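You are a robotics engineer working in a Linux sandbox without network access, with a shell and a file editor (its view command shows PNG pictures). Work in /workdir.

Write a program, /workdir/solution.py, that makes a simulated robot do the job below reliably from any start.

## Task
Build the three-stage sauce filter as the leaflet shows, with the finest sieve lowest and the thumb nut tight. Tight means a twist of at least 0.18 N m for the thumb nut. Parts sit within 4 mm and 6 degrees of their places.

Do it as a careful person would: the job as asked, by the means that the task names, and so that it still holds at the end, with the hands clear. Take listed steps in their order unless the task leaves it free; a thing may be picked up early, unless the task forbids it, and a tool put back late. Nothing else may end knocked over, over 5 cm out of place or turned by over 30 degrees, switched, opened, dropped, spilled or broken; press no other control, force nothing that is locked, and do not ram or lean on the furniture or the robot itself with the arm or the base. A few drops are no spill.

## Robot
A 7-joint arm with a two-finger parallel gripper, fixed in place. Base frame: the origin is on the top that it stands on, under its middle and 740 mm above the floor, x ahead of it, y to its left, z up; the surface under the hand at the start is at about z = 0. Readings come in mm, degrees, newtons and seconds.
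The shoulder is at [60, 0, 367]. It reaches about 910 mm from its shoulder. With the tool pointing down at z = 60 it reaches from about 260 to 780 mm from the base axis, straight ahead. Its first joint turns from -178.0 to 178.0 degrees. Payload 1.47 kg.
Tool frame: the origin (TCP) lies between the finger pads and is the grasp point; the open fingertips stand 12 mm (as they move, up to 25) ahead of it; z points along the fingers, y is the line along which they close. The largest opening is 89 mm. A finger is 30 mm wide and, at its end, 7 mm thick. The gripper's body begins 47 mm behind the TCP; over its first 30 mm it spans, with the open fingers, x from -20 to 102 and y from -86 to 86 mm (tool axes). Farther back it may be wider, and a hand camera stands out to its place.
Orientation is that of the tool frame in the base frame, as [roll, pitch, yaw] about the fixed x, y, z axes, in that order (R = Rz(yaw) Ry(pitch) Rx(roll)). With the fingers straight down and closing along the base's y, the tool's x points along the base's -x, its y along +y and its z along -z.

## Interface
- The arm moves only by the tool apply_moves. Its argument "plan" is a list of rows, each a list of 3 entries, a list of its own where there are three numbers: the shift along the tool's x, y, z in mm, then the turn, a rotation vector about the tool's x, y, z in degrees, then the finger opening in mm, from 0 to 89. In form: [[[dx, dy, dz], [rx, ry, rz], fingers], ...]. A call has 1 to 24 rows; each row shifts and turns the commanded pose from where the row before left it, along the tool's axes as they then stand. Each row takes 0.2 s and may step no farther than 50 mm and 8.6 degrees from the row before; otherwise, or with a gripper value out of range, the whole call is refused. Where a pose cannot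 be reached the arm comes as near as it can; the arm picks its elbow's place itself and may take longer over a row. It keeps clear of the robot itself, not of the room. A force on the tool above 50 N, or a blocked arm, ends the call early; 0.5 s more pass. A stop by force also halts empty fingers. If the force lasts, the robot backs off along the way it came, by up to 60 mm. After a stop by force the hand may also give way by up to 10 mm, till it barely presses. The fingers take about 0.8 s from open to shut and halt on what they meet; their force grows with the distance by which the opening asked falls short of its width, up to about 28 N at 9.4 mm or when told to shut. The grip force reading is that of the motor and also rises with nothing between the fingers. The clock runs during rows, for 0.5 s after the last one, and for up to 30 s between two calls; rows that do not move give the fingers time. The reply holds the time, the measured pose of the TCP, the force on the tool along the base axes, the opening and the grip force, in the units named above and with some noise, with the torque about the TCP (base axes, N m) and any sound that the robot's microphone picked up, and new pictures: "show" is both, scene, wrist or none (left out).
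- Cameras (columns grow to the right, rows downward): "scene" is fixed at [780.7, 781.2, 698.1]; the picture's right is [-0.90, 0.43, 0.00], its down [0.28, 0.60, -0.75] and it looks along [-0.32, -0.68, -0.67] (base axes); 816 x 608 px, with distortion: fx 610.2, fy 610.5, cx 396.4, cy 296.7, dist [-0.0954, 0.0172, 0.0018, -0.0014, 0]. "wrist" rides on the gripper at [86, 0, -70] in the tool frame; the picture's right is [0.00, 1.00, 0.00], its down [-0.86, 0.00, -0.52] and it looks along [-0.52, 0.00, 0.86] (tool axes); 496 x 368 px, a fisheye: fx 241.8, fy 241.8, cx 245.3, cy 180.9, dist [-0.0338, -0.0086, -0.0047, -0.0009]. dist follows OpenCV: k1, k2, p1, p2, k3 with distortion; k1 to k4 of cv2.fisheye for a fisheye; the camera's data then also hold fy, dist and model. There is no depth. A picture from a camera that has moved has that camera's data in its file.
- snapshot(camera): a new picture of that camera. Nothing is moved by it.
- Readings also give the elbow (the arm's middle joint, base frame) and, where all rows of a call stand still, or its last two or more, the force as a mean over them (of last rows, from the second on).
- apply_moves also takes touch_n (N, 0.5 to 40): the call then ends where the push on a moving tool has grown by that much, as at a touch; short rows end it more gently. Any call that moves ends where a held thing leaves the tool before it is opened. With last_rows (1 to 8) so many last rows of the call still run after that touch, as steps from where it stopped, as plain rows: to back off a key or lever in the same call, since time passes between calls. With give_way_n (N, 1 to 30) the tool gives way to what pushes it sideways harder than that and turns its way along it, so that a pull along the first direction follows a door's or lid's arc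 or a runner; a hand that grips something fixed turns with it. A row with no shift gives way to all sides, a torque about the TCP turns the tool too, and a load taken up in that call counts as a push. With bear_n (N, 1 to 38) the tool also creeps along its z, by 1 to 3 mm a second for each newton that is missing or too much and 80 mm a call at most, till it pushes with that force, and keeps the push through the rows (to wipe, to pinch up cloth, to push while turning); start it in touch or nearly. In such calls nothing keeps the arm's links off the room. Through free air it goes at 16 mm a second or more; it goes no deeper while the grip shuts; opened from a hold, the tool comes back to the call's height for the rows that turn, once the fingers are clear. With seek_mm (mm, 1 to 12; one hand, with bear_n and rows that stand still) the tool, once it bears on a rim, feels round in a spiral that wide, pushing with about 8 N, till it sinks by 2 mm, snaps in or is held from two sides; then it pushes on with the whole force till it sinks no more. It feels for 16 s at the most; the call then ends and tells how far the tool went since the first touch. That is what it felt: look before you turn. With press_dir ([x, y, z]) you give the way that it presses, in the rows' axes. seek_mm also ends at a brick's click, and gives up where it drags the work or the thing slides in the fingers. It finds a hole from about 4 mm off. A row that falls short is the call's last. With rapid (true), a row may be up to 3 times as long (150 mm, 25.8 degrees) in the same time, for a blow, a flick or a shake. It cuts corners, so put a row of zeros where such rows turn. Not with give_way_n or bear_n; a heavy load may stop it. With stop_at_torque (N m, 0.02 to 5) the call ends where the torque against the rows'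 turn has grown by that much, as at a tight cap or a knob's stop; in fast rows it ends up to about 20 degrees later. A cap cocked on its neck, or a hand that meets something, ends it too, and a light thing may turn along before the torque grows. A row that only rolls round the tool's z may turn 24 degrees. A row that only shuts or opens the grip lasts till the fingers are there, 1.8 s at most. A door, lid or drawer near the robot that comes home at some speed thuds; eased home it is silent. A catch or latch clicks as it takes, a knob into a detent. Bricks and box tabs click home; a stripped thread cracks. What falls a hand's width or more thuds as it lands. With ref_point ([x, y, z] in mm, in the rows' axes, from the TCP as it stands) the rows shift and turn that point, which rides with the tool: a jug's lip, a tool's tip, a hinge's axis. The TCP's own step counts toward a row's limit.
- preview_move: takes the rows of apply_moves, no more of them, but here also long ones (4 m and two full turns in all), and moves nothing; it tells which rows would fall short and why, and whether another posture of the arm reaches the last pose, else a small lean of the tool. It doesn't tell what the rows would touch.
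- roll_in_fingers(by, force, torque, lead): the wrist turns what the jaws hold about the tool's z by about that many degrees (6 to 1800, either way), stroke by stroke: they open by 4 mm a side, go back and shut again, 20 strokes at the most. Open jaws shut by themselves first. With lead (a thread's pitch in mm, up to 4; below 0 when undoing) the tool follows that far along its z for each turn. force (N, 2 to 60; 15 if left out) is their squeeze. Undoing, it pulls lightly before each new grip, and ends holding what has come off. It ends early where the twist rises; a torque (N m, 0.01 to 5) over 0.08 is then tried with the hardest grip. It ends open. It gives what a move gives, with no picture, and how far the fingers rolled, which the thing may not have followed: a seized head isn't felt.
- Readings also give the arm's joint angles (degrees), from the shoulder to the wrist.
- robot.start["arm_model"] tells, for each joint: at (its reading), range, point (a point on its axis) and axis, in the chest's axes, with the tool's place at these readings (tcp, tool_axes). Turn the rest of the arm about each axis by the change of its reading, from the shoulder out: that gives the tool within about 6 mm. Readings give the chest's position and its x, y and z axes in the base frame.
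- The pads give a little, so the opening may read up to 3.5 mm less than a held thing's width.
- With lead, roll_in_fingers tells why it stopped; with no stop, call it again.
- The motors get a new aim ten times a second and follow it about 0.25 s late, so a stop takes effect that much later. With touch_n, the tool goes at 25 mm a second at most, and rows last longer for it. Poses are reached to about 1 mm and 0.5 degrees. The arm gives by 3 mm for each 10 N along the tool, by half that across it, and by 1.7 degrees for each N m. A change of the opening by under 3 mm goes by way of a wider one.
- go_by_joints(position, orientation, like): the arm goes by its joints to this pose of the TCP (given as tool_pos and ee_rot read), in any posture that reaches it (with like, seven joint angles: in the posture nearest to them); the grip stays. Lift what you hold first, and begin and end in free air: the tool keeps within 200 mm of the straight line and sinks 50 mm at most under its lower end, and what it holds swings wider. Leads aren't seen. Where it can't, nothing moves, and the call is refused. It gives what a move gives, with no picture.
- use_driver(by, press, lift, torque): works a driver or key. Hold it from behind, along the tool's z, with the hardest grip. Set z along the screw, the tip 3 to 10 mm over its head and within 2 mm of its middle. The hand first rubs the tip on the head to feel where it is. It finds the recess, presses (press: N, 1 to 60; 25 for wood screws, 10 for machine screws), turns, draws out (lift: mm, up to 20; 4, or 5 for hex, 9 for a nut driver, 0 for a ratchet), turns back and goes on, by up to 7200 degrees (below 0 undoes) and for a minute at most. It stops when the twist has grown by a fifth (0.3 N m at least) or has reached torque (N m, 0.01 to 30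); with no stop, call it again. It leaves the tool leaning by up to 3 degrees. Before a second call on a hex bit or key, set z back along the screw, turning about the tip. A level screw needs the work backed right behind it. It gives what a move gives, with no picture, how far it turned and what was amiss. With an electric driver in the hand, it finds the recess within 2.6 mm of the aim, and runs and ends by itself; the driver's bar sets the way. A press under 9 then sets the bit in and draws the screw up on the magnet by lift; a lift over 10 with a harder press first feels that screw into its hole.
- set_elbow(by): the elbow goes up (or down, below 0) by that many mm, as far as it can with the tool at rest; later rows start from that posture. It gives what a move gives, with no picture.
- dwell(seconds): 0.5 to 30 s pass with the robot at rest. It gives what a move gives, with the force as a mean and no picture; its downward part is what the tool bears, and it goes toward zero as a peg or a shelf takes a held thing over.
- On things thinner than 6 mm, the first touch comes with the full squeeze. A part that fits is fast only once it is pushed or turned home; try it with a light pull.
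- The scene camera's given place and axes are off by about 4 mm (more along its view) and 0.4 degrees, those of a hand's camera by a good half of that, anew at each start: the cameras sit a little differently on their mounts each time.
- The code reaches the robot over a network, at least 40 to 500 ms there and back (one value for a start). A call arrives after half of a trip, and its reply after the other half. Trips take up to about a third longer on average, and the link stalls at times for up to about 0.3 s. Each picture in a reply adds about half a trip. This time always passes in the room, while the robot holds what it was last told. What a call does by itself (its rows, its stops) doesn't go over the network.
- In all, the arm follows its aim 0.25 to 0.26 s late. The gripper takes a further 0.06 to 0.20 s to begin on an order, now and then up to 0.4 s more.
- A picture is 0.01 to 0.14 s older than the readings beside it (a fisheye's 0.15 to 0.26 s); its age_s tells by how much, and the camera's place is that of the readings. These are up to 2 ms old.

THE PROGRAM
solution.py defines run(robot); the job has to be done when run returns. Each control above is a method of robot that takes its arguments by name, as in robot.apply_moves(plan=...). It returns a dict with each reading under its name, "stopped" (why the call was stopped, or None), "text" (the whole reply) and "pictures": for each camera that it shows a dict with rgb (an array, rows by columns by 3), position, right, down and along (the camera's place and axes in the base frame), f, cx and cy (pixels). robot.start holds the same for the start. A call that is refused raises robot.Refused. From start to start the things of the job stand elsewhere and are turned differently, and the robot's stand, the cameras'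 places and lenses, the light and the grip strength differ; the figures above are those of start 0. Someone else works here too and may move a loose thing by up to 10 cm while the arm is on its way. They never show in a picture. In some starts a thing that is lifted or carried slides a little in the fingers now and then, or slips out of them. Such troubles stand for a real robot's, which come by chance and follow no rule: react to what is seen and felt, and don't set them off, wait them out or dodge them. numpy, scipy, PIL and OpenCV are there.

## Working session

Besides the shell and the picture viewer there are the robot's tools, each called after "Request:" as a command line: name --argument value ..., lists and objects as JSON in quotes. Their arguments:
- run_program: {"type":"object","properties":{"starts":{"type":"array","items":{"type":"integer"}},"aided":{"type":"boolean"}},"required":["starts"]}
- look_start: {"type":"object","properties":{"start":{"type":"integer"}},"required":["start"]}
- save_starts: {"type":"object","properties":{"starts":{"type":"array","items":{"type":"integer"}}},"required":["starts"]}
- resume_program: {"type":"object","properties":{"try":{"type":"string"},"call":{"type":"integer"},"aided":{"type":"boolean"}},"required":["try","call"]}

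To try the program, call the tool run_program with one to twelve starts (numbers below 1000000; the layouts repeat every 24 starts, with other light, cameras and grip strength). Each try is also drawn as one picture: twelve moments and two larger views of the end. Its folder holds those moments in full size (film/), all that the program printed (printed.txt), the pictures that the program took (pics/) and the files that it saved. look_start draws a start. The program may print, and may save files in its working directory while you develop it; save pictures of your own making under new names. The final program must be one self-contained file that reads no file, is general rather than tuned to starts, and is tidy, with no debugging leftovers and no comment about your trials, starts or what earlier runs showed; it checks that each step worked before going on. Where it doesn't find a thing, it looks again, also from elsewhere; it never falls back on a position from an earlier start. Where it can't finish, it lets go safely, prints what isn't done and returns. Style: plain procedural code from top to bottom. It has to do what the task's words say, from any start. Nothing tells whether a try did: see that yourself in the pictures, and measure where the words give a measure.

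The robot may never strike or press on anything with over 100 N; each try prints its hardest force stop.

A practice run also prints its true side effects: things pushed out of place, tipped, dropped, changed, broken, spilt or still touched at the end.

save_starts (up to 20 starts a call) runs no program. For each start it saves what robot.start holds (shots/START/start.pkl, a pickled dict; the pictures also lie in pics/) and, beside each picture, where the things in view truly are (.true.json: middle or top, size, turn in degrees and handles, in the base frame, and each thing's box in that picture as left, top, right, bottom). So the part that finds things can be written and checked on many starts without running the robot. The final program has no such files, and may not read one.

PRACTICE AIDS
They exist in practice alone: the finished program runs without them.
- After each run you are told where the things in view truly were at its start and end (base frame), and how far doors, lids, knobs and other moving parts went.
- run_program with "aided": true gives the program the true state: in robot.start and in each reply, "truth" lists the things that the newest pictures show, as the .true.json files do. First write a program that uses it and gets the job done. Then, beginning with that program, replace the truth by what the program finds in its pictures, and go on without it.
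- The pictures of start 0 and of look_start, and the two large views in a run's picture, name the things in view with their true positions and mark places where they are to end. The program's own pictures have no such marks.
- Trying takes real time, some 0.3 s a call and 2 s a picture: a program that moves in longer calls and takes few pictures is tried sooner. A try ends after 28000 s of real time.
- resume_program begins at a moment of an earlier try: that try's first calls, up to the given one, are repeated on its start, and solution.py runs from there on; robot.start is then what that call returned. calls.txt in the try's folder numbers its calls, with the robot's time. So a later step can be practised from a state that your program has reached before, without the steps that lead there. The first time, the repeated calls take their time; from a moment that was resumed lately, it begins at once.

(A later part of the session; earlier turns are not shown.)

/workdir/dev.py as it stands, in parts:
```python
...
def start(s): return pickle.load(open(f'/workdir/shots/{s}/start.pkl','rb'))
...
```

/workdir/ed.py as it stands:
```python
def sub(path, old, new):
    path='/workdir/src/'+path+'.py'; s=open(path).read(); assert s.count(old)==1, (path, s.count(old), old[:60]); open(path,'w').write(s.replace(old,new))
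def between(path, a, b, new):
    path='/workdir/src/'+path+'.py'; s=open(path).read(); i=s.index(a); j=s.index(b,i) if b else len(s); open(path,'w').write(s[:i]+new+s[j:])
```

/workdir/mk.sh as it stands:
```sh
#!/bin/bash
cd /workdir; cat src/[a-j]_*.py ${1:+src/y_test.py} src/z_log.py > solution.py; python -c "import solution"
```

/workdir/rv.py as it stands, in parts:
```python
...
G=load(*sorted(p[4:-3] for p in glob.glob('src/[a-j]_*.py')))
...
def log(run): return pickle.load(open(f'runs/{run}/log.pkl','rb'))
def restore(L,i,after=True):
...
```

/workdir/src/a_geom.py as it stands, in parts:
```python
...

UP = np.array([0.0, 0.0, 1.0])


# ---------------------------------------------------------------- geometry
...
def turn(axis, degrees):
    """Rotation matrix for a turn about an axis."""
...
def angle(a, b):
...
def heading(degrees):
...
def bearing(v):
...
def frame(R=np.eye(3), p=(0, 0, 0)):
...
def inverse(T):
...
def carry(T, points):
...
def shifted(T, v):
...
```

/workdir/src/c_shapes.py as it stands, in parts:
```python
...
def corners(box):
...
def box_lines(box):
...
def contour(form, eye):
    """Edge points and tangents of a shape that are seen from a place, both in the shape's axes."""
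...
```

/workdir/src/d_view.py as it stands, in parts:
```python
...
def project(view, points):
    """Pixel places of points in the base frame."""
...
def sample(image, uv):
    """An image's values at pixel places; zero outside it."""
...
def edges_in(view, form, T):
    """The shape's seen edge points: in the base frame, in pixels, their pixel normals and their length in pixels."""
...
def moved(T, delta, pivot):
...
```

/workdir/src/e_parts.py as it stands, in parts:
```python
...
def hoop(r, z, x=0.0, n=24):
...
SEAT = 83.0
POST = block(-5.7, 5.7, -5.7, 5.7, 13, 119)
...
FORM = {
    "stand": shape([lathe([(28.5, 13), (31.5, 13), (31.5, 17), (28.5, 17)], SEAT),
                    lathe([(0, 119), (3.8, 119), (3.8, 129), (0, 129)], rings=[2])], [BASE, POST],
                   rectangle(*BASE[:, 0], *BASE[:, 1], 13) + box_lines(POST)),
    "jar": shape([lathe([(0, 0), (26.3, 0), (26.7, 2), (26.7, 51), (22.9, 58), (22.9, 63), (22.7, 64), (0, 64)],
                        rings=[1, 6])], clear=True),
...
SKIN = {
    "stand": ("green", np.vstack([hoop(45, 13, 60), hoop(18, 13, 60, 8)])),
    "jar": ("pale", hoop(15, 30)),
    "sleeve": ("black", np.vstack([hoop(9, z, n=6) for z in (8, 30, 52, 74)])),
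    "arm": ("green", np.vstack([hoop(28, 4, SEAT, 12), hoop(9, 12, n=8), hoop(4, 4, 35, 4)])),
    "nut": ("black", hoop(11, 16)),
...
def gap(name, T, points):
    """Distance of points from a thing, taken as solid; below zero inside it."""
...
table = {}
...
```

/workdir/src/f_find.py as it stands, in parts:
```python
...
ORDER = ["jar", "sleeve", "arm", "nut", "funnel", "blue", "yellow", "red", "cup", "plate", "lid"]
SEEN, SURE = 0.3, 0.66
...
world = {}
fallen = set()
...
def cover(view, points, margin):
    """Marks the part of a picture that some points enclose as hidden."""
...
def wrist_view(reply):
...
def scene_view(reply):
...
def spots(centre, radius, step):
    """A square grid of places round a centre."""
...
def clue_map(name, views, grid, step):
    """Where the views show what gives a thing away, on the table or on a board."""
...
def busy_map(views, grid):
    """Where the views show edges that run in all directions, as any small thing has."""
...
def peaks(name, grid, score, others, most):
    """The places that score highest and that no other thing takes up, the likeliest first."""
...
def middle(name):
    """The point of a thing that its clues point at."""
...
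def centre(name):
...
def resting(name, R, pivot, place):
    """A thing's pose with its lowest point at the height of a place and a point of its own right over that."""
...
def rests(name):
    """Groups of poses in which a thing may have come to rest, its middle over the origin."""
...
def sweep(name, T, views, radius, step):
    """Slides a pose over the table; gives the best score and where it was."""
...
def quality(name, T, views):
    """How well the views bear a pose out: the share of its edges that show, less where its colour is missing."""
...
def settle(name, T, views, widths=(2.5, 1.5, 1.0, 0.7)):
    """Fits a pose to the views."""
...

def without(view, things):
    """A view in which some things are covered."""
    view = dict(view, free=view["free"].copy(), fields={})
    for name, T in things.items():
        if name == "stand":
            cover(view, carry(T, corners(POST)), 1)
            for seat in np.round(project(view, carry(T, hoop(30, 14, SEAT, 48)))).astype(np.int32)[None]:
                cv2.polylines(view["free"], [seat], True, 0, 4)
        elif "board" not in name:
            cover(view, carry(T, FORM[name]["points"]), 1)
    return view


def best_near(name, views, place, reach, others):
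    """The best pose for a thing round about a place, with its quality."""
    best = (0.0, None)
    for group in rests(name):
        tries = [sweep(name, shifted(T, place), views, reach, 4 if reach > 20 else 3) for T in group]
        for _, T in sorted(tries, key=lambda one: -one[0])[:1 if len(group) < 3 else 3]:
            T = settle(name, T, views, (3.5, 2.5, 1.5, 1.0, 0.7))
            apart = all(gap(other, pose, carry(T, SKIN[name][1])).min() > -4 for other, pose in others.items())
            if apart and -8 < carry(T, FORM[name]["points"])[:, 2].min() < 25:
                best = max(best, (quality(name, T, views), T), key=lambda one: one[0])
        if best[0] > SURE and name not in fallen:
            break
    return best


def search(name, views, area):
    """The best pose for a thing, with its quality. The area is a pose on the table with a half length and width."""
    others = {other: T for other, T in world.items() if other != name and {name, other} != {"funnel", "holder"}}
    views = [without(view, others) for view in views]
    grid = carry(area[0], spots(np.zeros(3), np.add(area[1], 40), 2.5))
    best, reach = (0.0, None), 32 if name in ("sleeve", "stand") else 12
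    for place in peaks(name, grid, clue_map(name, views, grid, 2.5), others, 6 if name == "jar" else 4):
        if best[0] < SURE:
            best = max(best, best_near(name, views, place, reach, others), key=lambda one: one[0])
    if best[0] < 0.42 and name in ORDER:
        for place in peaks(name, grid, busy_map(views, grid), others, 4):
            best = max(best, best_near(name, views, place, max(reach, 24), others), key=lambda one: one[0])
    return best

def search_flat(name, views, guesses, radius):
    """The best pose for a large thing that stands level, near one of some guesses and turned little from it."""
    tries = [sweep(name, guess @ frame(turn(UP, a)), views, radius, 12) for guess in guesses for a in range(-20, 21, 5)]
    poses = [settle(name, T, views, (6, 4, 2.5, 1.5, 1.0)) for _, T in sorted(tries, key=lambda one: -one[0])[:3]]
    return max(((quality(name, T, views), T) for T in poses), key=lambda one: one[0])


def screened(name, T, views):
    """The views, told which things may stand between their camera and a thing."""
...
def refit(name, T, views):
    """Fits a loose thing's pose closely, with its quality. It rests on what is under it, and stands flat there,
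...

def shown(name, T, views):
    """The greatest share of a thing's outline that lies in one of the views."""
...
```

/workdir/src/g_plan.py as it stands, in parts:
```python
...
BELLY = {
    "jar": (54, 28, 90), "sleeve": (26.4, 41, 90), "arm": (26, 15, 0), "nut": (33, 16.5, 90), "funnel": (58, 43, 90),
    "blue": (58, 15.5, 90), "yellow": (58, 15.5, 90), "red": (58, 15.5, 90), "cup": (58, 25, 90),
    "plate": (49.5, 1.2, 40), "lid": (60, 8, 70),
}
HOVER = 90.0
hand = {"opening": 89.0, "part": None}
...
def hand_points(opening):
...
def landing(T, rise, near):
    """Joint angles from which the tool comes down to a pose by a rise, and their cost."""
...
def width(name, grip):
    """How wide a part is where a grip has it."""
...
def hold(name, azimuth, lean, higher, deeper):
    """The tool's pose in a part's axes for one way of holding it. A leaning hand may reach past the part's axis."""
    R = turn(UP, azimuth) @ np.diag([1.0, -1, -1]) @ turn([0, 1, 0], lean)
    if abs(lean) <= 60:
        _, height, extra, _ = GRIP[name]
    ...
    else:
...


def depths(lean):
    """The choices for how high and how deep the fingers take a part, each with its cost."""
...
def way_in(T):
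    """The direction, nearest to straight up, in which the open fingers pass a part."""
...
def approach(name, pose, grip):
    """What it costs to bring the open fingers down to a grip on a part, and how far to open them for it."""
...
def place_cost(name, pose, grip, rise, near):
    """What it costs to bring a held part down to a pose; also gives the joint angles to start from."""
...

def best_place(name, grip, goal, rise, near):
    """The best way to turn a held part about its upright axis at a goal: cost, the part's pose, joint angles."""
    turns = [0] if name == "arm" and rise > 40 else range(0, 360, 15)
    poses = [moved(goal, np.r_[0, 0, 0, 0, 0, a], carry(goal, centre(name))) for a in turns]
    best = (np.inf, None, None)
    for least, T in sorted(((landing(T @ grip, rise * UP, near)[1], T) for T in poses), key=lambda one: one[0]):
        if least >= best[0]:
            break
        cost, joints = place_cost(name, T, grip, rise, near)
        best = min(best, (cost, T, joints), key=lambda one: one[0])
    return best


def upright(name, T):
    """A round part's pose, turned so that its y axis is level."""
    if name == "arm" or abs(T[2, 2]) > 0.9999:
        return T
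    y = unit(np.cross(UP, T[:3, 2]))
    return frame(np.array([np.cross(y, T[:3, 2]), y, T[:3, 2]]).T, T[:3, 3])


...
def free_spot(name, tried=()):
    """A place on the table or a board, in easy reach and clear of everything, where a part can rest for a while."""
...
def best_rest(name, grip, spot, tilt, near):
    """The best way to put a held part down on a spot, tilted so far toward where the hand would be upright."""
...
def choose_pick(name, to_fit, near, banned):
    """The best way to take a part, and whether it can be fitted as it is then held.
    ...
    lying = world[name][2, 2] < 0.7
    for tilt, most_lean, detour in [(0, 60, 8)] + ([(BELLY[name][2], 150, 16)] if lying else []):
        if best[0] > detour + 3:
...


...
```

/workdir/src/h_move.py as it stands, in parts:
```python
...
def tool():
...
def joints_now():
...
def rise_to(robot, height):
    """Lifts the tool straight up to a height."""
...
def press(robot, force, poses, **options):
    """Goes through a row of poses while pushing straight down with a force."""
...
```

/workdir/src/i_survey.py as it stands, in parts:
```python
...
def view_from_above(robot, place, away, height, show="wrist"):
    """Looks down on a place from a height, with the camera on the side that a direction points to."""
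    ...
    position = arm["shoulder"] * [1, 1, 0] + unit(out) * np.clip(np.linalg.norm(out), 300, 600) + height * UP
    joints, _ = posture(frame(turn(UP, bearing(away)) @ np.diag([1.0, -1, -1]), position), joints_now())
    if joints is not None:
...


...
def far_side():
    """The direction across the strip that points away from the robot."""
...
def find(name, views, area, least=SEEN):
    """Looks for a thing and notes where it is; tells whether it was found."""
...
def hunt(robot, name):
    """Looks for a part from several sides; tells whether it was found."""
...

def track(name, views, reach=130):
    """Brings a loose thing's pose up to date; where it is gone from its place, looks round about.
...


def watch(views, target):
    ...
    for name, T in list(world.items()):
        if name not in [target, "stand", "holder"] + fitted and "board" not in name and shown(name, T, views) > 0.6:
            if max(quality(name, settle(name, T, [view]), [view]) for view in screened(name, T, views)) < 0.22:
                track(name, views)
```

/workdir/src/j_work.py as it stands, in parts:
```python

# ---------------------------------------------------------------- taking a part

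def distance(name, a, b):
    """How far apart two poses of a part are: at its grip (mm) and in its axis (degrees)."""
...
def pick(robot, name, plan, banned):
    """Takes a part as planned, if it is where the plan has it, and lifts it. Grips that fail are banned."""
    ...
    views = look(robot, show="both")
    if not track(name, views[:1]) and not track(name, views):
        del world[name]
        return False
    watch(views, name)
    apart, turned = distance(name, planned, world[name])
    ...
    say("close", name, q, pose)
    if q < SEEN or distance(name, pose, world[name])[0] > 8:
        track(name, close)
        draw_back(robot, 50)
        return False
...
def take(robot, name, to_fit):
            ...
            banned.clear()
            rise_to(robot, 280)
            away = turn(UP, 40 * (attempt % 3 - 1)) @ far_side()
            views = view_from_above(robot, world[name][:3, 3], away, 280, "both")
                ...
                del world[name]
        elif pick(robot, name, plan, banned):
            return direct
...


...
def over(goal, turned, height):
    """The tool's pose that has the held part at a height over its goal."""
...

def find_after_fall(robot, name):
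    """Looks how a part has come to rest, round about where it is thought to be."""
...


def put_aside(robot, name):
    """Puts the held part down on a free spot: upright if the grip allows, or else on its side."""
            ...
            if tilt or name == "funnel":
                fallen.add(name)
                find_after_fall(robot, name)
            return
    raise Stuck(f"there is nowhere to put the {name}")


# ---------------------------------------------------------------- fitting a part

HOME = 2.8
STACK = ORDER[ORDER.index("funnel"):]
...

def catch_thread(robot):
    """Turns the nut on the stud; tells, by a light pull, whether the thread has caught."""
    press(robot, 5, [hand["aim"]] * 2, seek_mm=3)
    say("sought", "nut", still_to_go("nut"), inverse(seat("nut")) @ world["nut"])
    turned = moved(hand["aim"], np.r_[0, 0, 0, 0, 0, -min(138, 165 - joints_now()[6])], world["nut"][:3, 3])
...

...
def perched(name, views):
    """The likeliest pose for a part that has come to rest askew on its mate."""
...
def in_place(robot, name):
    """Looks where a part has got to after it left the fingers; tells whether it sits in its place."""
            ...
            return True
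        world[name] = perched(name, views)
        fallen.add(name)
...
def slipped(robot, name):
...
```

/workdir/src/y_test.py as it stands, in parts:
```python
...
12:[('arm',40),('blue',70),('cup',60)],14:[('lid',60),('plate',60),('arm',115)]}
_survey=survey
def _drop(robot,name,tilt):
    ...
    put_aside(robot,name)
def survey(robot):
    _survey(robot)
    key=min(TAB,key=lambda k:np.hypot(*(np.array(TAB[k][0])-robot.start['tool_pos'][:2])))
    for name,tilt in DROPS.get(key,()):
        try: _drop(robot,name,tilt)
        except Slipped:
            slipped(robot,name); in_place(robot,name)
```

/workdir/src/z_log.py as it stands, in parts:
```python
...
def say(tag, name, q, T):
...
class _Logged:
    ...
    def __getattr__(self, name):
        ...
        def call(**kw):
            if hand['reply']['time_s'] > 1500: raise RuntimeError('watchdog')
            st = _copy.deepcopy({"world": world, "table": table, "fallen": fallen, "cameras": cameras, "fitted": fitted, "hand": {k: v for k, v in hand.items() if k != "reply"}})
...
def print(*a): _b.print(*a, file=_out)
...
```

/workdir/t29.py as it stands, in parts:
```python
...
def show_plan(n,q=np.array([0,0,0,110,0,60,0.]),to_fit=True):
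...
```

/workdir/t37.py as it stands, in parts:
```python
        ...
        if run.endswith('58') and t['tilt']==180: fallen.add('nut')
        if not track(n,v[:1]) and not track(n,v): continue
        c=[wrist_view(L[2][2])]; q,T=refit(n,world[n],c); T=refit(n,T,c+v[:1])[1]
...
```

View /workdir/my/rv_a.png

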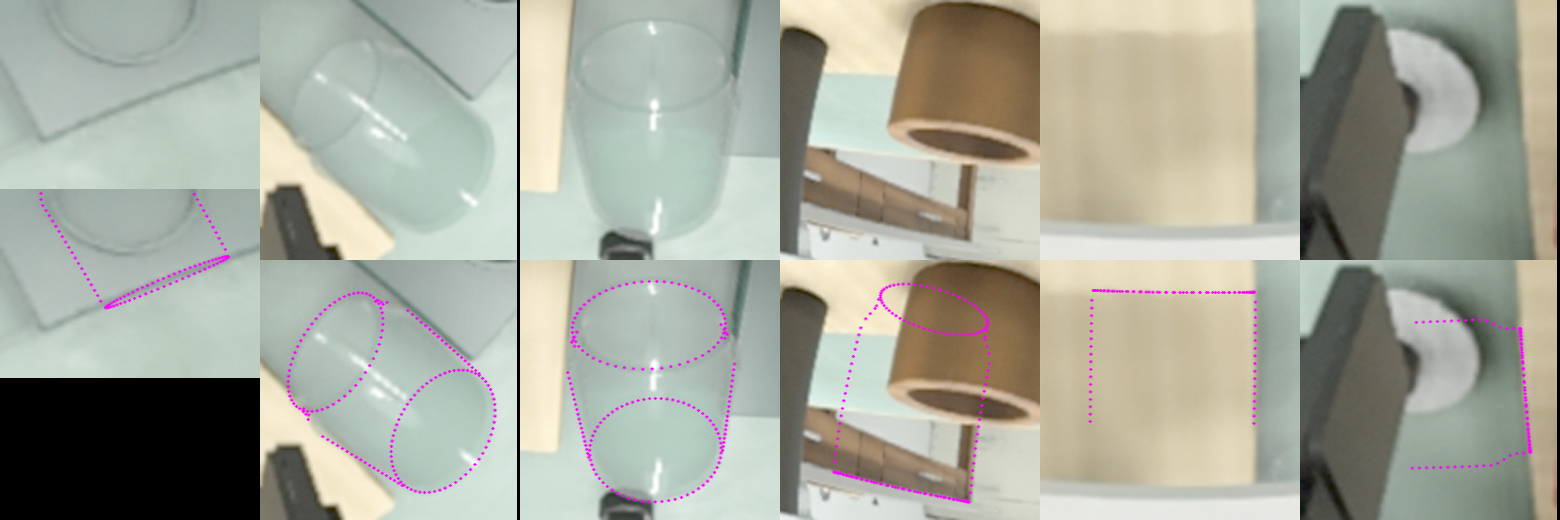

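View /workdir/my/rv_b.png

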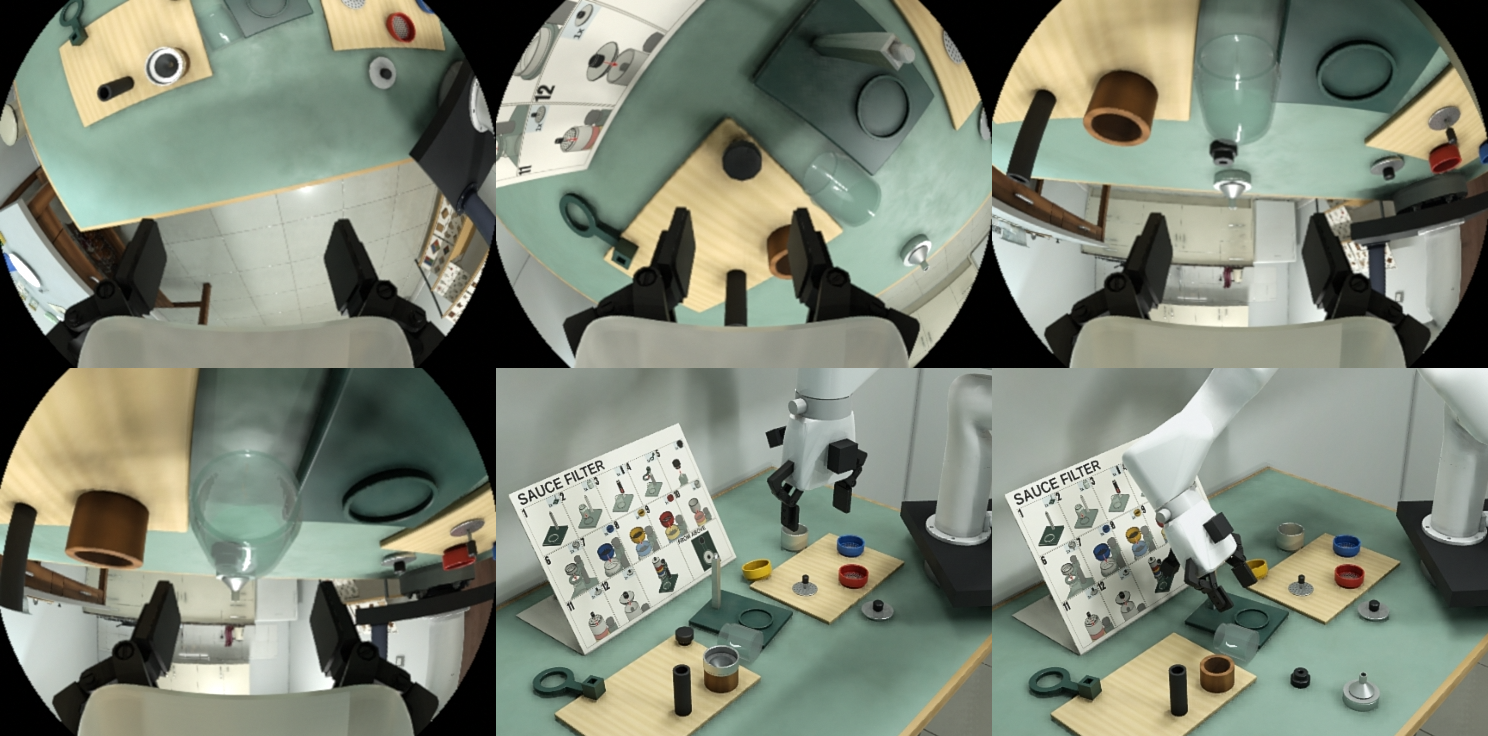

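```bash
cd /workdir && python - <<'E'
import sys; sys.argv=['x']
from t14 import *
for run in ('015_start81','015_start95','015_start84','015_start75','015_start72'):
    L=log(run); print(run)
    for i,e in enumerate(L):
        if e[0]=='roll_in_fingers':
            r=e[2]; print('  ',i,r['time_s'],r['fingers rolled'],r['stopped'],r['tool_pos'],r['moment'],r['contact_force']); last=i
    for j in (last-6,last-3,last+2):
        for k in range(j,j-6,-1):
            t={t['name']:t for t in L[k][2].get('truth',[])}
            if 'wrist' in L[k][2].get('pictures',{}) and 'sieve stand' in t: print('   truth',k,t['sieve stand']['centre'],t['sieve stand'].get('turn'),t.get('thumb nut',{}).get('centre')); break
print(L[last][2]['text']); print(t['thumb nut'])
E
```

```text
015_start81
   141 501.5 1070.0 None [536.9, 99.6, 155.0] [0.04, -0.01, -0.02] [0.4, 0.3, -0.3]
   142 562.6 900.0 None [537.4, 99.5, 152.9] [-0.01, -0.01, -0.01] [0.5, -0.4, 0.3]
   143 586.1 86.0 the twist at the wrist rose to the torque asked for [537.4, 99.4, 153.3] [0.02, 0.01, 0.01] [-0.1, -0.6, 0.2]
   truth 133 [510.0, 149.0, 65.0] None [540.0, 107.0, 149.0]
   truth 145 [511.0, 145.0, 65.0] None [537.0, 99.0, 132.0]
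015_start95
   73 269.6 1020.0 None [442.0, -191.9, 153.9] [0.02, 0.02, 0.01] [0.2, -0.1, -0.4]
   74 330.7 900.0 None [442.0, -191.6, 152.4] [0.0, -0.02, -0.02] [-0.4, 0.0, 0.5]
   75 355.1 135.0 the twist at the wrist rose to the torque asked for [441.1, -191.2, 151.7] [-0.02, -0.02, 0.01] [-0.2, 0.6, -0.1]
   truth 65 [491.0, -159.0, 65.0] None [449.0, -192.0, 148.0]
   truth 77 [486.0, -165.0, 65.0] None [441.0, -191.0, 132.0]
015_start84
   82 299.2 1000.0 None [551.1, 102.7, 152.3] [-0.01, 0.0, -0.02] [0.3, -0.3, 0.2]
   83 361.7 900.0 None [552.2, 103.4, 151.0] [0.0, 0.0, -0.03] [-0.5, 0.7, 0.1]
   84 386.1 135.0 the twist at the wrist rose to the torque asked for [551.7, 103.2, 151.1] [0.06, 0.0, 0.0] [0.2, 0.5, 0.4]
   truth 74 [510.0, 141.0, 65.0] None [555.0, 113.0, 149.0]
   truth 86 [509.0, 133.0, 65.0] None [552.0, 103.0, 132.0]
015_start75
   90 293.7 960.0 None [489.2, 97.9, 154.9] [-0.01, 0.0, 0.0] [-0.1, -0.2, -0.3]
   91 355.3 900.0 None [489.1, 97.9, 152.1] [0.02, 0.03, 0.0] [0.3, -0.9, -0.4]
   92 390.1 183.0 the twist at the wrist rose to the torque asked for [488.9, 97.8, 151.6] [0.04, 0.0, 0.01] [0.1, 0.1, -0.2]
   truth 82 [450.0, 133.0, 65.0] None [488.0, 97.0, 148.0]
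   truth 94 [450.0, 133.0, 65.0] None [489.0, 98.0, 132.0]
015_start72
   74 271.0 980.0 None [537.4, 123.3, 155.3] [0.01, 0.0, 0.0] [-0.1, -0.1, -0.2]
   75 332.0 910.0 None [538.4, 123.2, 153.1] [-0.03, 0.02, 0.02] [0.9, 0.5, 0.6]
   76 356.4 128.0 the twist at the wrist rose to the torque asked for [537.5, 122.7, 152.4] [0.01, 0.01, -0.02] [-0.4, -0.5, 1.0]
   truth 66 [501.0, 168.0, 65.0] None [539.0, 131.0, 149.0]
   truth 78 [504.0, 164.0, 65.0] None [538.0, 123.0, 132.0]
time_s: 356.4
tool_pos: [537.5, 122.7, 152.4]
ee_rot: [-179.9, 0.3, -109.6]
contact_force: [-0.4, -0.5, 1.0]
mean force: [0.0, 0.07, 0.13]
moment: [0.01, 0.01, -0.02]
opening: 49.9
gripper_force: 0.1
joint angles: [46.0, 23.1, -32.2, 122.7, 19.7, 38.8, 109.9]
elbow: [187.7, 92.5, 615.4]
chest position: [-0.1, -0.0, 367.1]
chest axes: [[1.0, 0.0, 0.0], [0.0, 1.0, 0.0], [0.0, 0.0, 1.0]]
fingers rolled: 128.0
strokes: 3
stopped: the twist at the wrist rose to the torque asked for
{'name': 'thumb nut', 'centre': [538.0, 123.0, 132.0], 'size': [34.0, 34.0, 23.0], 'yaw': -65.0, 'tilt': 0, 'foot_top_z': [121.0, 144.0]}
```

View /workdir/runs/015_start95/film.png

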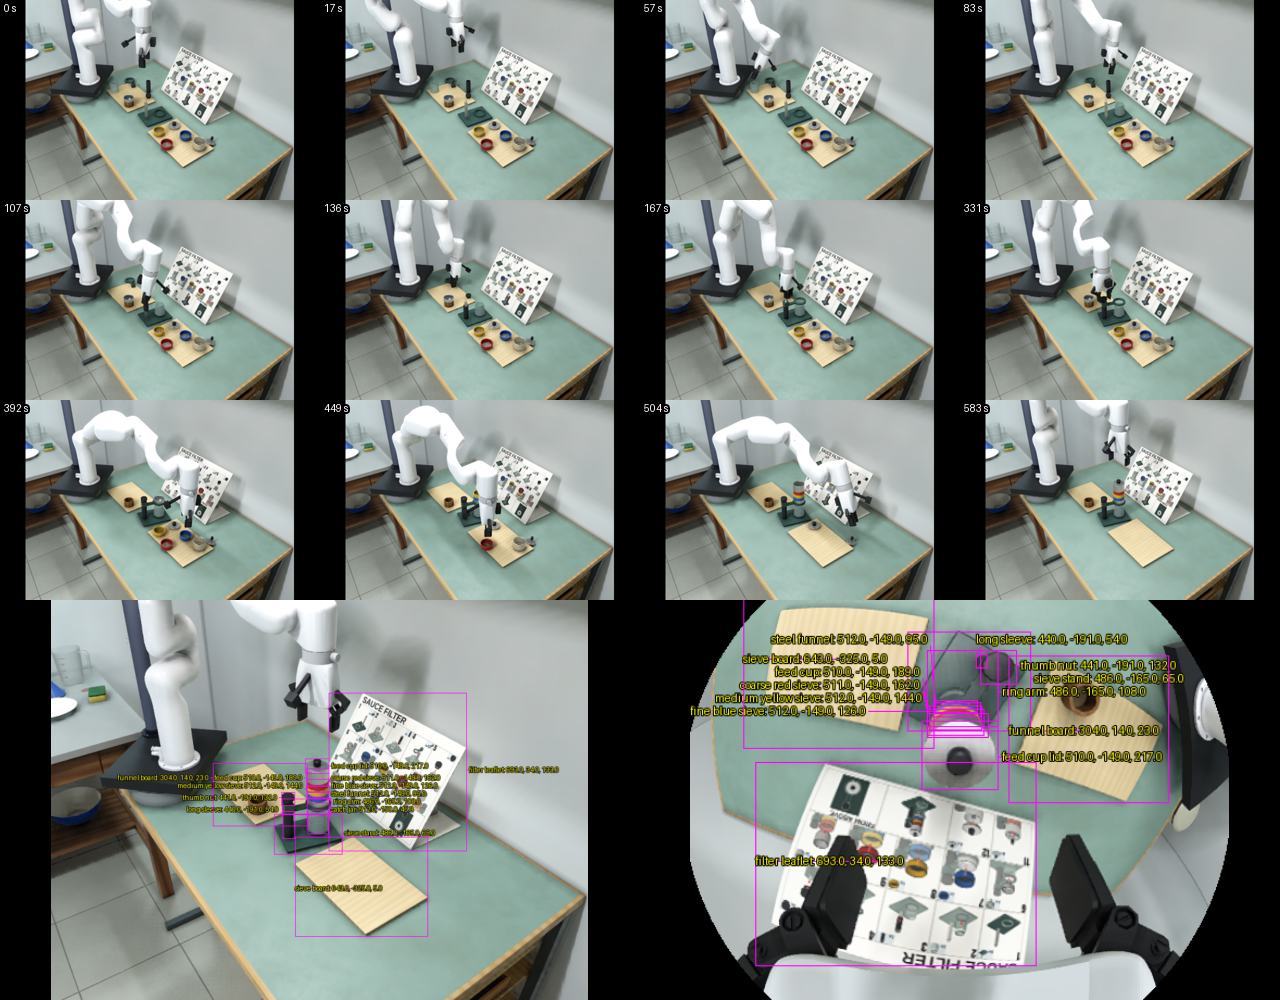

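```bash
cd /workdir && python - <<'E'
import sys,re,glob; sys.argv=['x']
from t14 import *
for run in sorted(p[5:] for p in glob.glob('runs/01[45]_*')):
    if run[-2:] in('58','61','80','86'): continue
    L=log(run); i=next(i for i,e in enumerate(L) if e[0]=='roll_in_fingers'); k=max(j for j in range(i) if 'seek_mm' in L[j][1])
    p0=np.array(L[k-1][2]['tool_pos']); t={t['name']:t for t in L[k-2][2]['truth']}; s=t['sieve stand']; post=np.array(s['centre'])+51.35*heading(s['yaw']+90)
    nut=np.array(t['thumb nut']['centre'])+p0-L[k-2][2]['tool_pos']
    print(run[4:],'off',(nut-post)[:2].round(0),f"{L[k][2]['time_s']-L[k-1][2]['time_s']:.0f}s",*[(np.array(L[j][2]['tool_pos'])-p0).round(1) for j in (k,k+1,i)],[ (kk[:4],str(v)[:70]) for kk,v in L[k][2].items() if kk not in L[k-1][2] and kk not in('mean force',)], L[k][2]['stopped'])
E
```

```text
start48 off [ 1. -1.] 17s [-0.8 -6.2  0.2] [-0.7 -7.4 -0.4] [-0.9 -8.  -3.6] [('the ', '[-0.8, -6.1, 0.0]')] None
start49 off [ 1. -1.] 14s [-1.  -1.2 -0.1] [-0.9 -1.  -0.5] [-0.2 -0.7 -3.8] [('the ', '[-1.0, -1.3, 0.0]'), ('stop', 'it sank and bears again, or is held from two sides; the commanded pose')] stopped in row 2: it sank and bears again, or is held from two sides; the commanded pose is now the measured one
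start51 off [ 1. -0.] 17s [ 0.7 -4.5  0. ] [ 1.6 -2.7 -0.5] [ 0.3 -4.2 -4.8] [('the ', '[0.7, -4.5, 0.0]')] None
start54 off [ 0. -1.] 9s [-0.1 -0.1  0. ] [-0.5  0.1 -0.5] [-0.5 -0.5 -4.3] [('the ', '[-0.1, -0.1, 0.0]'), ('stop', 'it sank and bears again, or is held from two sides; the commanded pose')] stopped in row 2: it sank and bears again, or is held from two sides; the commanded pose is now the measured one
start60 off [ 1. -0.] 15s [-1.6 -8.5  0.2] [-1.5 -8.5 -0.5] [ -1.4 -10.3  -5.4] [('the ', '[-1.5, -8.6, 0.2]')] None
start62 off [ 2. -1.] 15s [ -2.7 -10.9   0.1] [ -2.3 -10.8  -0.4] [ -3.  -13.5  -4.5] [('the ', '[-2.9, -11.0, -0.1]')] None
start63 off [ 0. -1.] 16s [-0.7 -7.4 -0.4] [-0.9 -7.2 -0.9] [-1.6 -9.1 -6. ] [('the ', '[-0.5, -7.4, -0.2]')] None
start64 off [ 1. -1.] 17s [-1.1 -1.8  0.2] [-1.1 -2.  -0.5] [-1.6 -2.9 -4. ] [('the ', '[-1.2, -1.8, -0.2]')] None
start68 off [ 1. -1.] 17s [-1.6 -4.  -0.2] [-3.5 -3.3 -0.8] [-1.8 -3.7 -3.1] [('the ', '[-1.8, -4.1, -0.2]')] None
start69 off [ 1. -1.] 7s [ 0.1  0.  -0.1] [ 0.3  1.  -0.4] [ 0.1  0.  -2.9] [('the ', '[0.1, 0.0, -0.1]'), ('stop', 'it sank and bears again, or is held from two sides; the commanded pose')] stopped in row 2: it sank and bears again, or is held from two sides; the commanded pose is now the measured one
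start72 off [ 1. -1.] 15s [-0.3 -5.9 -0.3] [-0.7 -6.9 -0.8] [-1.4 -8.1 -3.7] [('the ', '[-0.2, -6.3, -0.1]'), ('stop', 'it sank and bears again, or is held from two sides; the commanded pose')] stopped in row 2: it sank and bears again, or is held from two sides; the commanded pose is now the measured one
start73 off [ 0. -1.] 15s [-1.  -1.   0.2] [ 0.2 -0.7 -0.5] [-0.3 -1.1 -4.6] [('the ', '[-1.2, -0.9, 0.1]'), ('stop', 'it sank and bears again, or is held from two sides; the commanded pose')] stopped in row 2: it sank and bears again, or is held from two sides; the commanded pose is now the measured one
start74 off [ 1. -1.] 9s [-1.4 -4.  -0.2] [-1.4 -4.4 -0.7] [-1.4 -4.4 -4.9] [('the ', '[-1.3, -4.1, 0.0]'), ('stop', 'it sank and bears again, or is held from two sides; the commanded pose')] stopped in row 2: it sank and bears again, or is held from two sides; the commanded pose is now the measured one
start75 off [ 1. -0.] 6s [-0.1 -0.2  0. ] [ 0.   0.3 -0.5] [-0.1 -0.2 -5. ] [('the ', '[-0.2, -0.1, 0.0]'), ('stop', 'it sank and bears again, or is held from two sides; the commanded pose')] stopped in row 2: it sank and bears again, or is held from two sides; the commanded pose is now the measured one
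start77 off [0. 1.] 16s [-5.3  6.5  0.1] [-5.   8.3 -0.6] [-5.5  7.5 -4.9] [('the ', '[-5.2, 6.6, 0.0]')] None
start81 off [ 1. -1.] 17s [-1.9 -4.8 -0.3] [-1.6 -5.2 -0.7] [-2.8 -6.2 -4.3] [('the ', '[-1.9, -5.1, -0.1]')] None
start82 off [1. 1.] 17s [-1.   4.8  0. ] [-0.9  4.4 -0.4] [-1.4  7.  -2.8] [('the ', '[-1.2, 4.6, 0.0]')] None
start84 off [ 0. -1.] 17s [-2.6 -8.7 -0.1] [-2.5 -9.5 -0.6] [ -4.3 -11.7  -6.9] [('the ', '[-2.4, -8.8, -0.1]')] None
start85 off [-1. -1.] 15s [-4.6 -2.9 -0.2] [-4.4 -2.4 -0.6] [-4.9 -2.4 -4. ] [('the ', '[-4.5, -2.7, -0.1]'), ('stop', 'it sank and bears again, or is held from two sides; the commanded pose')] stopped in row 2: it sank and bears again, or is held from two sides; the commanded pose is now the measured one
start95 off [-1. -1.] 17s [-5.4 -1.4  0.2] [-6.2  0.1 -0.7] [-7.4  0.  -4.9] [('the ', '[-5.3, -1.6, 0.2]')] None
```

```bash
cd /workdir && cat > /tmp/e.py <<'E'
from ed import *
between('f_find','def without(','def search_flat(','''def without(view, things):
    """A view in which some things are covered and the edges of the large flat ones count for nothing."""
    view = dict(view, free=view["free"].copy(), fields={})
    kept = np.ones_like(view["free"])
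    for name, T in things.items():
        if name == "stand" or "board" in name:
            lines = [np.linspace(a, b, 20) for a, b in box_lines(FORM[name]["blocks"][0])]
            for edge in lines + [hoop(30, 15, SEAT, 48)] * (name == "stand"):
                cv2.polylines(kept, [np.round(project(view, carry(T, edge))).astype(np.int32)], False, 0, 4)
        if "board" not in name:
            cover(view, carry(T, corners(POST) if name == "stand" else FORM[name]["points"]), 1)
    return dict(view, tensor=view["tensor"] * kept[..., None])


def in_view(name, T, views):
    """The greatest share of a thing's outline that lies in one of the views."""
    return max(len(edges_in(view, FORM[name], T)[0]) / len(contour(FORM[name], carry(inverse(T), view["T"][:3, 3]))[0])
               for view in views)


def best_near(name, views, place, reach, others):
    """The best pose for a thing round about a place, with its quality."""
    best = (0.0, None)
    for group in rests(name):
        tries = [sweep(name, shifted(T, place), views, reach, 4 if reach > 20 else 3) for T in group]
        for _, T in sorted(tries, key=lambda one: -one[0])[:1 if len(group) < 3 else 3]:
            T = settle(name, T, views, (3.5, 2.5, 1.5, 1.0, 0.7))
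            apart = all(gap(other, pose, carry(T, SKIN[name][1])).min() > -4 for other, pose in others.items())
            if apart and -8 < carry(T, FORM[name]["points"])[:, 2].min() < 25:
                q = quality(name, T, views) * min(1, in_view(name, T, views) / 0.65)
                best = max(best, (q, T), key=lambda one: one[0])
        if best[0] > SURE and name not in fallen:
            break
    return best


def search(name, views, area):
    """The best pose for a thing, with its quality. The area is a pose on the table with a half length and width."""
    others = {other: T for other, T in world.items() if other != name and {name, other} != {"funnel", "holder"}}
    views = [without(view, others) for view in views]
    grid = carry(area[0], spots(np.zeros(3), np.add(area[1], 40), 2.5))
    best, reach = (0.0, None), 32 if name in ("sleeve", "stand") else 12
    for place in peaks(name, grid, clue_map(name, views, grid, 2.5), others, 6 if name == "jar" else 4):
        if best[0] < SURE:
            best = max(best, best_near(name, views, place, reach, others), key=lambda one: one[0])
    if name in ORDER and best[0] < (SURE if name in fallen else 0.42):
        for place in peaks(name, grid, busy_map(views, grid), others, 4):
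            best = max(best, best_near(name, views, place, max(reach, 24), others), key=lambda one: one[0])
    return best


''')
between('f_find','def shown(',None,'')
s=open('src/f_find.py').read().rstrip()+'\n'; open('src/f_find.py','w').write(s)
sub('i_survey','shown(name, T, views) > 0.6:\n            if max(quality(name, settle(name, T, [view]), [view]) for view in screened(name, T, views)) < 0.22:\n                track(name, views)',
'''in_view(name, T, hidden := screened(name, T, views)) > 0.6:
            pass''')
between('i_survey','def track(',None,'''def track(name, views, reach):
    """Brings a loose thing's pose up to date, looking so far round about where it may have moved or turned over.
    Tells whether it shows."""
    q, T = refit(name, world[name], views)
    say("track", name, q, T)
    if q < SEEN + 0.1 or name in fallen:
        if name == "leaflet":
            other_q, other = search_flat(name, views, [world[name]], reach)
        else:
            other_q, other = search(name, views, (frame(p=carry(world[name], middle(name)) * [1, 1, 0]), (reach, reach)))
        say("   search", name, other_q, other)
        if other_q > q + 0.04:
            q, T = max((q, T), refit(name, other, views), key=lambda one: one[0])
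    if q > SEEN - 0.04:
        world[name] = T
    return q > SEEN - 0.04


def watch(views, target):
    """Checks that the other loose things in view are still where they were."""
    for name, T in list(world.items()):
        if name not in [target, "stand", "holder"] + fitted and "board" not in name:
            hidden = screened(name, T, views)
            if in_view(name, T, hidden) > 0.6 and max(quality(name, settle(name, T, [view]), [view]) for view in hidden) < 0.22:
                track(name, views, 130)


def look_round(robot, name):
    """Looks for a part that isn't where it was: from two sides round about that place, then all over the table."""
    place = carry(world.pop(name), centre(name)) * [1, 1, 0]
    rise_to(robot, 270)
    hand["opening"] = 89.0
    along = np.cross(UP, far_side())
    views, scenes = [], []
    for side in np.array([1, -1]) * np.copysign(1, along @ (tool()[:3, 3] - place)):
        wrist, scene = view_from_above(robot, place + 70 * side * along, turn(UP, 25 * side) @ far_side(), 270, "both")
        views.append(wrist)
        scenes.append(scene)
    views.append(max(scenes, key=lambda view: sample(view["free"], project(view, spots(place, 150, 15))).mean()))
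    if find(name, views, (frame(p=place), (200, 200))):
        world[name] = refit(name, world[name], views)[1]
        watch(views, name)
    else:
        hunt(robot, name)
''')
sub('j_work','''    if not track(name, views[:1]) and not track(name, views):
        del world[name]
        return False
''','''    if not track(name, views[:1], 35):
        look_round(robot, name)
        return False
''')
sub('j_work','''    if q < SEEN or distance(name, pose, world[name])[0] > 8:
        track(name, close)
''','''    if q < SEEN - 0.1 or distance(name, pose, world[name])[0] > 8:
''')
between('j_work','            rise_to(robot, 280)\n            away','        elif pick(','            look_round(robot, name)\n')
between('j_work','def find_after_fall(','def put_aside','')
sub('j_work','''                fallen.add(name)
                find_after_fall(robot, name)
''','''                fallen.add(name)
                look_round(robot, name)
''')
between('j_work','        world[name] = perched(name, views)','# ------','''        fallen.add(name)
        world[name] = perched(name, views)
        if track(name, views, 35):
            return False
    look_round(robot, name)
    return False


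''')
sub('j_work','''def catch_thread(robot):
    """Turns the nut on the stud; tells, by a light pull, whether the thread has caught."""
    press(robot, 5, [hand["aim"]] * 2, seek_mm=3)
''','''def catch_thread(robot, attempt):
    """Turns the nut on the stud, on a later attempt after feeling for it; tells by a light pull whether it has caught."""
    if attempt:
        press(robot, 5, [hand["aim"]] * 2, seek_mm=3)
''')
sub('j_work','catch_thread(robot)\n','catch_thread(robot, attempt)\n')
between('g_plan','def best_place(','def upright(','''def best_place(name, grip, goal, rise, near):
    """The best way to turn a held part about the upright at a goal: cost, the part's pose, joint angles.
    A part that is laid on its side is to point so that the hand can stand it up afterwards."""
    turns = [0] if name == "arm" and rise > 40 else range(0, 360, 15)
    options, best = [], (np.inf, None, None)
    for T in (moved(goal, np.r_[0, 0, 0, 0, 0, a], carry(goal, centre(name))) for a in turns):
        again = frame(turn(UP, bearing(-T[:3, 2])) @ DOWNWARD @ turn([0, 1, 0], 55), T[:3, 3])
        later = landing(again, HOVER * UP, near)[1] if T[2, 2] < 0.1 else 0
        options.append((landing(T @ grip, rise * UP, near)[1] + later, later, T))
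    for least, later, T in sorted(options, key=lambda one: one[0]):
        if least >= best[0]:
            break
        cost, joints = place_cost(name, T, grip, rise, near)
        best = min(best, (cost + later, T, joints), key=lambda one: one[0])
    return best


''')
sub('a_geom','UP = np.array([0.0, 0.0, 1.0])\n','UP = np.array([0.0, 0.0, 1.0])\nDOWNWARD = np.diag([1.0, -1.0, -1.0])\n')
sub('g_plan','turn(UP, azimuth) @ np.diag([1.0, -1, -1])','turn(UP, azimuth) @ DOWNWARD')
sub('i_survey','turn(UP, bearing(away)) @ np.diag([1.0, -1, -1])','turn(UP, bearing(away)) @ DOWNWARD')
sub('g_plan','if T[2, 2] < 0.1 else 0','if T[2, 2] < 0.1 else 0')
E
python /tmp/e.py; ./mk.sh; grep -n "track(\|shown(" src/[a-j]*.py; sed -n '/^def in_place/,/^# ---/p' src/j_work.py; sed -i 's/track(n,v\[:1\]) and not track(n,v)/track(n,v[:1],35) and not track(n,v,130)/' t36.py t37.py; python - <<'E'
import sys; sys.argv=['x']
from t29 import *
L=log('015_start80'); restore(L,73); q=joints_now()
show_plan('nut',q); (c,T,g,j),d=choose_pick('nut',True,q,[]); c,T,j=best_rest('nut',g,free_spot('nut'),90,q); print(c,bearing(T[:3,2]),T[:3,3]); world['nut']=resting('nut',T[:3,:3],centre('nut'),free_spot('nut')); show_plan('nut',q)
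E
```

```text
src/i_survey.py:149:def track(name, views, reach):
src/i_survey.py:173:                track(name, views, 130)
src/j_work.py:37:    if not track(name, views[:1], 35):
src/j_work.py:310:        if track(name, views, 35):
def in_place(robot, name):
    """Looks where a part has got to after it left the fingers; tells whether it sits in its place."""
    hand["opening"] = 89.0
    views, left_at = look(robot), world[name]
    if JOINT[name][0] in ["stand"] + fitted and np.linalg.norm((left_at - seat(name))[:2, 3]) < 60:
        if sits(name, views):
            return True
        rise_to(robot, 300)
        views += view_from_above(robot, seat(name)[:3, 3], turn(UP, 70) @ tool()[:3, 0], 300)
        if sits(name, views):
            return True
        fallen.add(name)
        world[name] = perched(name, views)
        if track(name, views, 35):
            return False
    look_round(robot, name)
    return False


# ---------------------------------------------------------------- the job
    nut aside90 17.4 lean 90 slant 2 hi [  45   17    4  132    0   32 -132] appr [ 0.9 53. ] place 0.6 [  46   25    3  133   -3   22 -128] 2s
0.6084124462375651 -1.800264116801336e-10 [333.91 342.01  21.6 ]
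    nut aside90 17.4 lean 90 slant 0 hi [  44   16    6  133   -3   30 -128] appr [ 0.8 53. ] place 0.6 [  46   25    3  133   -3   22 -128] 1s
```

```bash
cd /workdir && python - <<'E'
import sys; sys.argv=['x']
from t29 import *
L=log('015_start80'); restore(L,73); q=joints_now(); n='nut'; T=upright(n,world[n]); spot=free_spot(n); print(spot)
for az in (0,180):
  for lean in range(-60,61,10):
    tl=T@hold(n,az,lean,0,0)
    if tl[2,2]<-.35:
      for d in depths(lean):
        g=hold(n,az,lean,*d[:2]); tl=T@g
        print(az,lean,np.round(d,1),'slant',round(angle(tl[:3,2],-UP)),'cam',tl[2,0].round(1),'land',round(landing(tl,HOVER*way_in(tl),q)[1],1),'low',carry(tl,hand_points(53))[:,2].min().round(1),approach(n,T,g),'rest',round(best_rest(n,g,spot,0,q)[0],1))
E
```

```text
[345.36 342.01   0.  ]
0 30 [0.  0.  0.5] slant 62 cam -0.9 land 0.6 low -38.4 (inf, None) rest 1.0
0 30 [3.  0.  1.5] slant 62 cam -0.9 land 0.6 low -38.5 (inf, None) rest 0.7
0 30 [0 8 0] slant 62 cam -0.9 land 0.6 low -42.4 (inf, None) rest 1.0
0 40 [0.  0.  0.8] slant 52 cam -0.8 land 0.5 low -15.2 (inf, None) rest 1.2
0 40 [3.  0.  1.8] slant 52 cam -0.8 land 0.5 low -15.3 (inf, None) rest 0.8
0 40 [0 8 0] slant 52 cam -0.8 land 0.5 low -20.3 (inf, None) rest 1.2
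0 50 [0.  0.  1.2] slant 42 cam -0.7 land 0.5 low 7.5 (np.float64(7.71435708863033), 41) rest 1.4
0 50 [3.  0.  2.2] slant 42 cam -0.7 land 0.5 low 7.4 (inf, None) rest 0.9
0 50 [0 8 0] slant 42 cam -0.7 land 0.5 low 1.4 (np.float64(10.005439349503536), 41) rest 1.4
0 60 [0.  0.  1.5] slant 32 cam -0.5 land 0.4 low 9.8 (np.float64(1.8870441328626968), 53) rest 1.7
0 60 [3.  0.  2.5] slant 32 cam -0.5 land 0.4 low 9.7 (np.float64(2.94406438197117), 53) rest 1.1
0 60 [0 8 0] slant 32 cam -0.5 land 0.4 low 2.9 (np.float64(7.331250593058802), 41) rest 1.6
180 -60 [0.  0.  1.5] slant 32 cam 0.5 land 0.2 low 9.8 (np.float64(1.887044132691189), 53) rest inf
180 -60 [3.  0.  2.5] slant 32 cam 0.5 land 0.2 low 9.7 (np.float64(2.944064381565148), 53) rest inf
180 -60 [0 8 0] slant 32 cam 0.5 land 0.2 low 2.9 (np.float64(7.331250593134415), 41) rest inf
180 -50 [0.  0.  1.2] slant 42 cam 0.7 land 0.2 low 7.5 (np.float64(7.389095546519476), 41) rest inf
180 -50 [3.  0.  2.2] slant 42 cam 0.7 land 0.2 low 7.4 (np.float64(7.455927017116276), 41) rest inf
180 -50 [0 8 0] slant 42 cam 0.7 land 0.2 low 1.4 (np.float64(10.00543934983022), 41) rest inf
180 -40 [0.  0.  0.8] slant 52 cam 0.8 land 0.3 low 5.5 (np.float64(7.365659603899084), 41) rest 1.3
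180 -40 [3.  0.  1.8] slant 52 cam 0.8 land 0.3 low 5.4 (np.float64(7.528246269052259), 41) rest 0.9
180 -40 [0 8 0] slant 52 cam 0.8 land 0.3 low 0.4 (inf, None) rest 1.3
180 -30 [0.  0.  0.5] slant 62 cam 0.9 land 0.3 low 3.8 (inf, None) rest 1.2
180 -30 [3.  0.  1.5] slant 62 cam 0.9 land 0.3 low 3.7 (inf, None) rest 0.8
180 -30 [0 8 0] slant 62 cam 0.9 land 0.3 low -0.2 (inf, None) rest 1.2
```

```bash
cd /workdir && cat > /tmp/e.py <<'E'
from ed import *
sub('g_plan','[(BELLY[name][2], 150, 16)]','[(BELLY[name][2], 150, 24)]')
s=open('src/y_test.py').read()
s=s[s.index('_survey=survey'):s.index('def survey(robot)')]+'''def survey(robot):
    _survey(robot)
    rng=np.random.default_rng(int(robot.start['pictures']['scene']['f']*1000))
    names=rng.choice(['jar','jar','sleeve','nut','funnel','funnel','blue','yellow','red','cup','cup','plate','plate','lid','lid','arm'],5,replace=False)
    for name in list(dict.fromkeys(map(str,names)))[:4]:
        try: _drop(robot,name,int(rng.choice([20,40] if name=='arm' else [30,60,90,105,115])))
        except Slipped:
            slipped(robot,name); in_place(robot,name)
'''
open('src/y_test.py','w').write(s)
E
python /tmp/e.py; sed -i "s/> 1500: raise/> 1700: raise/" src/z_log.py; ./mk.sh test; python - <<'E'
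import sys; sys.argv=['x']
from t29 import *
L=log('015_start80'); restore(L,73); q=joints_now(); show_plan('nut',q)
restore(L,59); show_plan('nut',q)
L=log('015_start86'); G['say']=note
for calls in ((26,),(26,42),(42,56),(44,56),(56,58)):
    restore(L,44); fallen.add('jar'); world.pop('jar'); views=[wrist_view(L[i][2]) for i in calls]+[scene_view(L[calls[0]][2])]
    t0=time.time(); q,T=search('jar',views,(frame(p=[440,280,0]),(200,200))); print(calls,round(q,2),carry(T,centre('jar')),angle(T[:3,2],UP),bearing(T[:3,2]),time.time()-t0)
E
./par.sh t14.py 015_start72 015_start73 015_start82 015_start85 015_start80 015_start86 014_start61 014_start54
```

```text
    nut aside0 19.1 lean 60 slant 32 hi [ 27  35  15 106  13  66  32] appr [ 1.9 53. ] place 1.7 [  25   74   23   58    3  105 -152] 1s
    nut aside90 25.4 lean 90 slant 1 hi [  22   45   -3   84    4   51 -124] appr [ 0.9 53. ] place 0.6 [  46   25    3  133   -3   22 -128] 1s
(26,) 0.28 [515.02 234.39  32.21] 88.46682776036496 -34.501558808146136 4.789265394210815
(26, 42) 0.27 [515.03 233.94  31.68] 88.6369615770752 -35.63739696715182 6.4797375202178955
(42, 56) 0.26 [514.54 234.29  32.41] 89.10116161893704 -34.57197592386887 6.634699106216431
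(44, 56) 0.26 [513.77 227.59  26.67] 89.47132632914783 -31.905773704170375 6.209871768951416
(56, 58) 0.32 [513.63 226.56  27.77] 89.34061356375194 -33.54820774112032 7.143909215927124
015_start72 47s stand 0.59 ['0.78', '0.71', '0.72', '0.18']   PLAN 14s
015_start82 42s stand 0.53 ['0.75', '0.58', '0.57', '0.63']   PLAN 15s, CLEAR sleeve 16, CLEAR nut 27
015_start80 44s stand 0.57 ['0.81', '0.73', '0.66', '0.17']   PLAN 17s, CLEAR nut 26
014_start61 44s stand 0.54 ['0.83', '0.65', '0.62', '0.18'] sleeve q0.45 4mm tilt 75/73  PLAN 13s, CLEAR sleeve 28
015_start73 40s stand 0.57 ['0.75', '0.54', '0.60', '0.48']   PLAN 12s
015_start85 39s stand 0.51 ['0.82', '0.62', '0.64', '0.15'] sleeve q0.43 4mm tilt 75/73 | plate q0.49 4mm tilt 0/0  PLAN 13s, CLEAR sleeve 28
015_start86 41s stand 0.56 ['0.77', '0.62', '0.61', '0.13'] yellow q0.53 2mm tilt 23/18 | jar q0.33 2mm tilt 15/16  PLAN 14s
014_start54 45s stand 0.53 ['0.83', '0.58', '0.67', '0.16'] nut q0.37 4mm tilt 0/63  PLAN 15s
```

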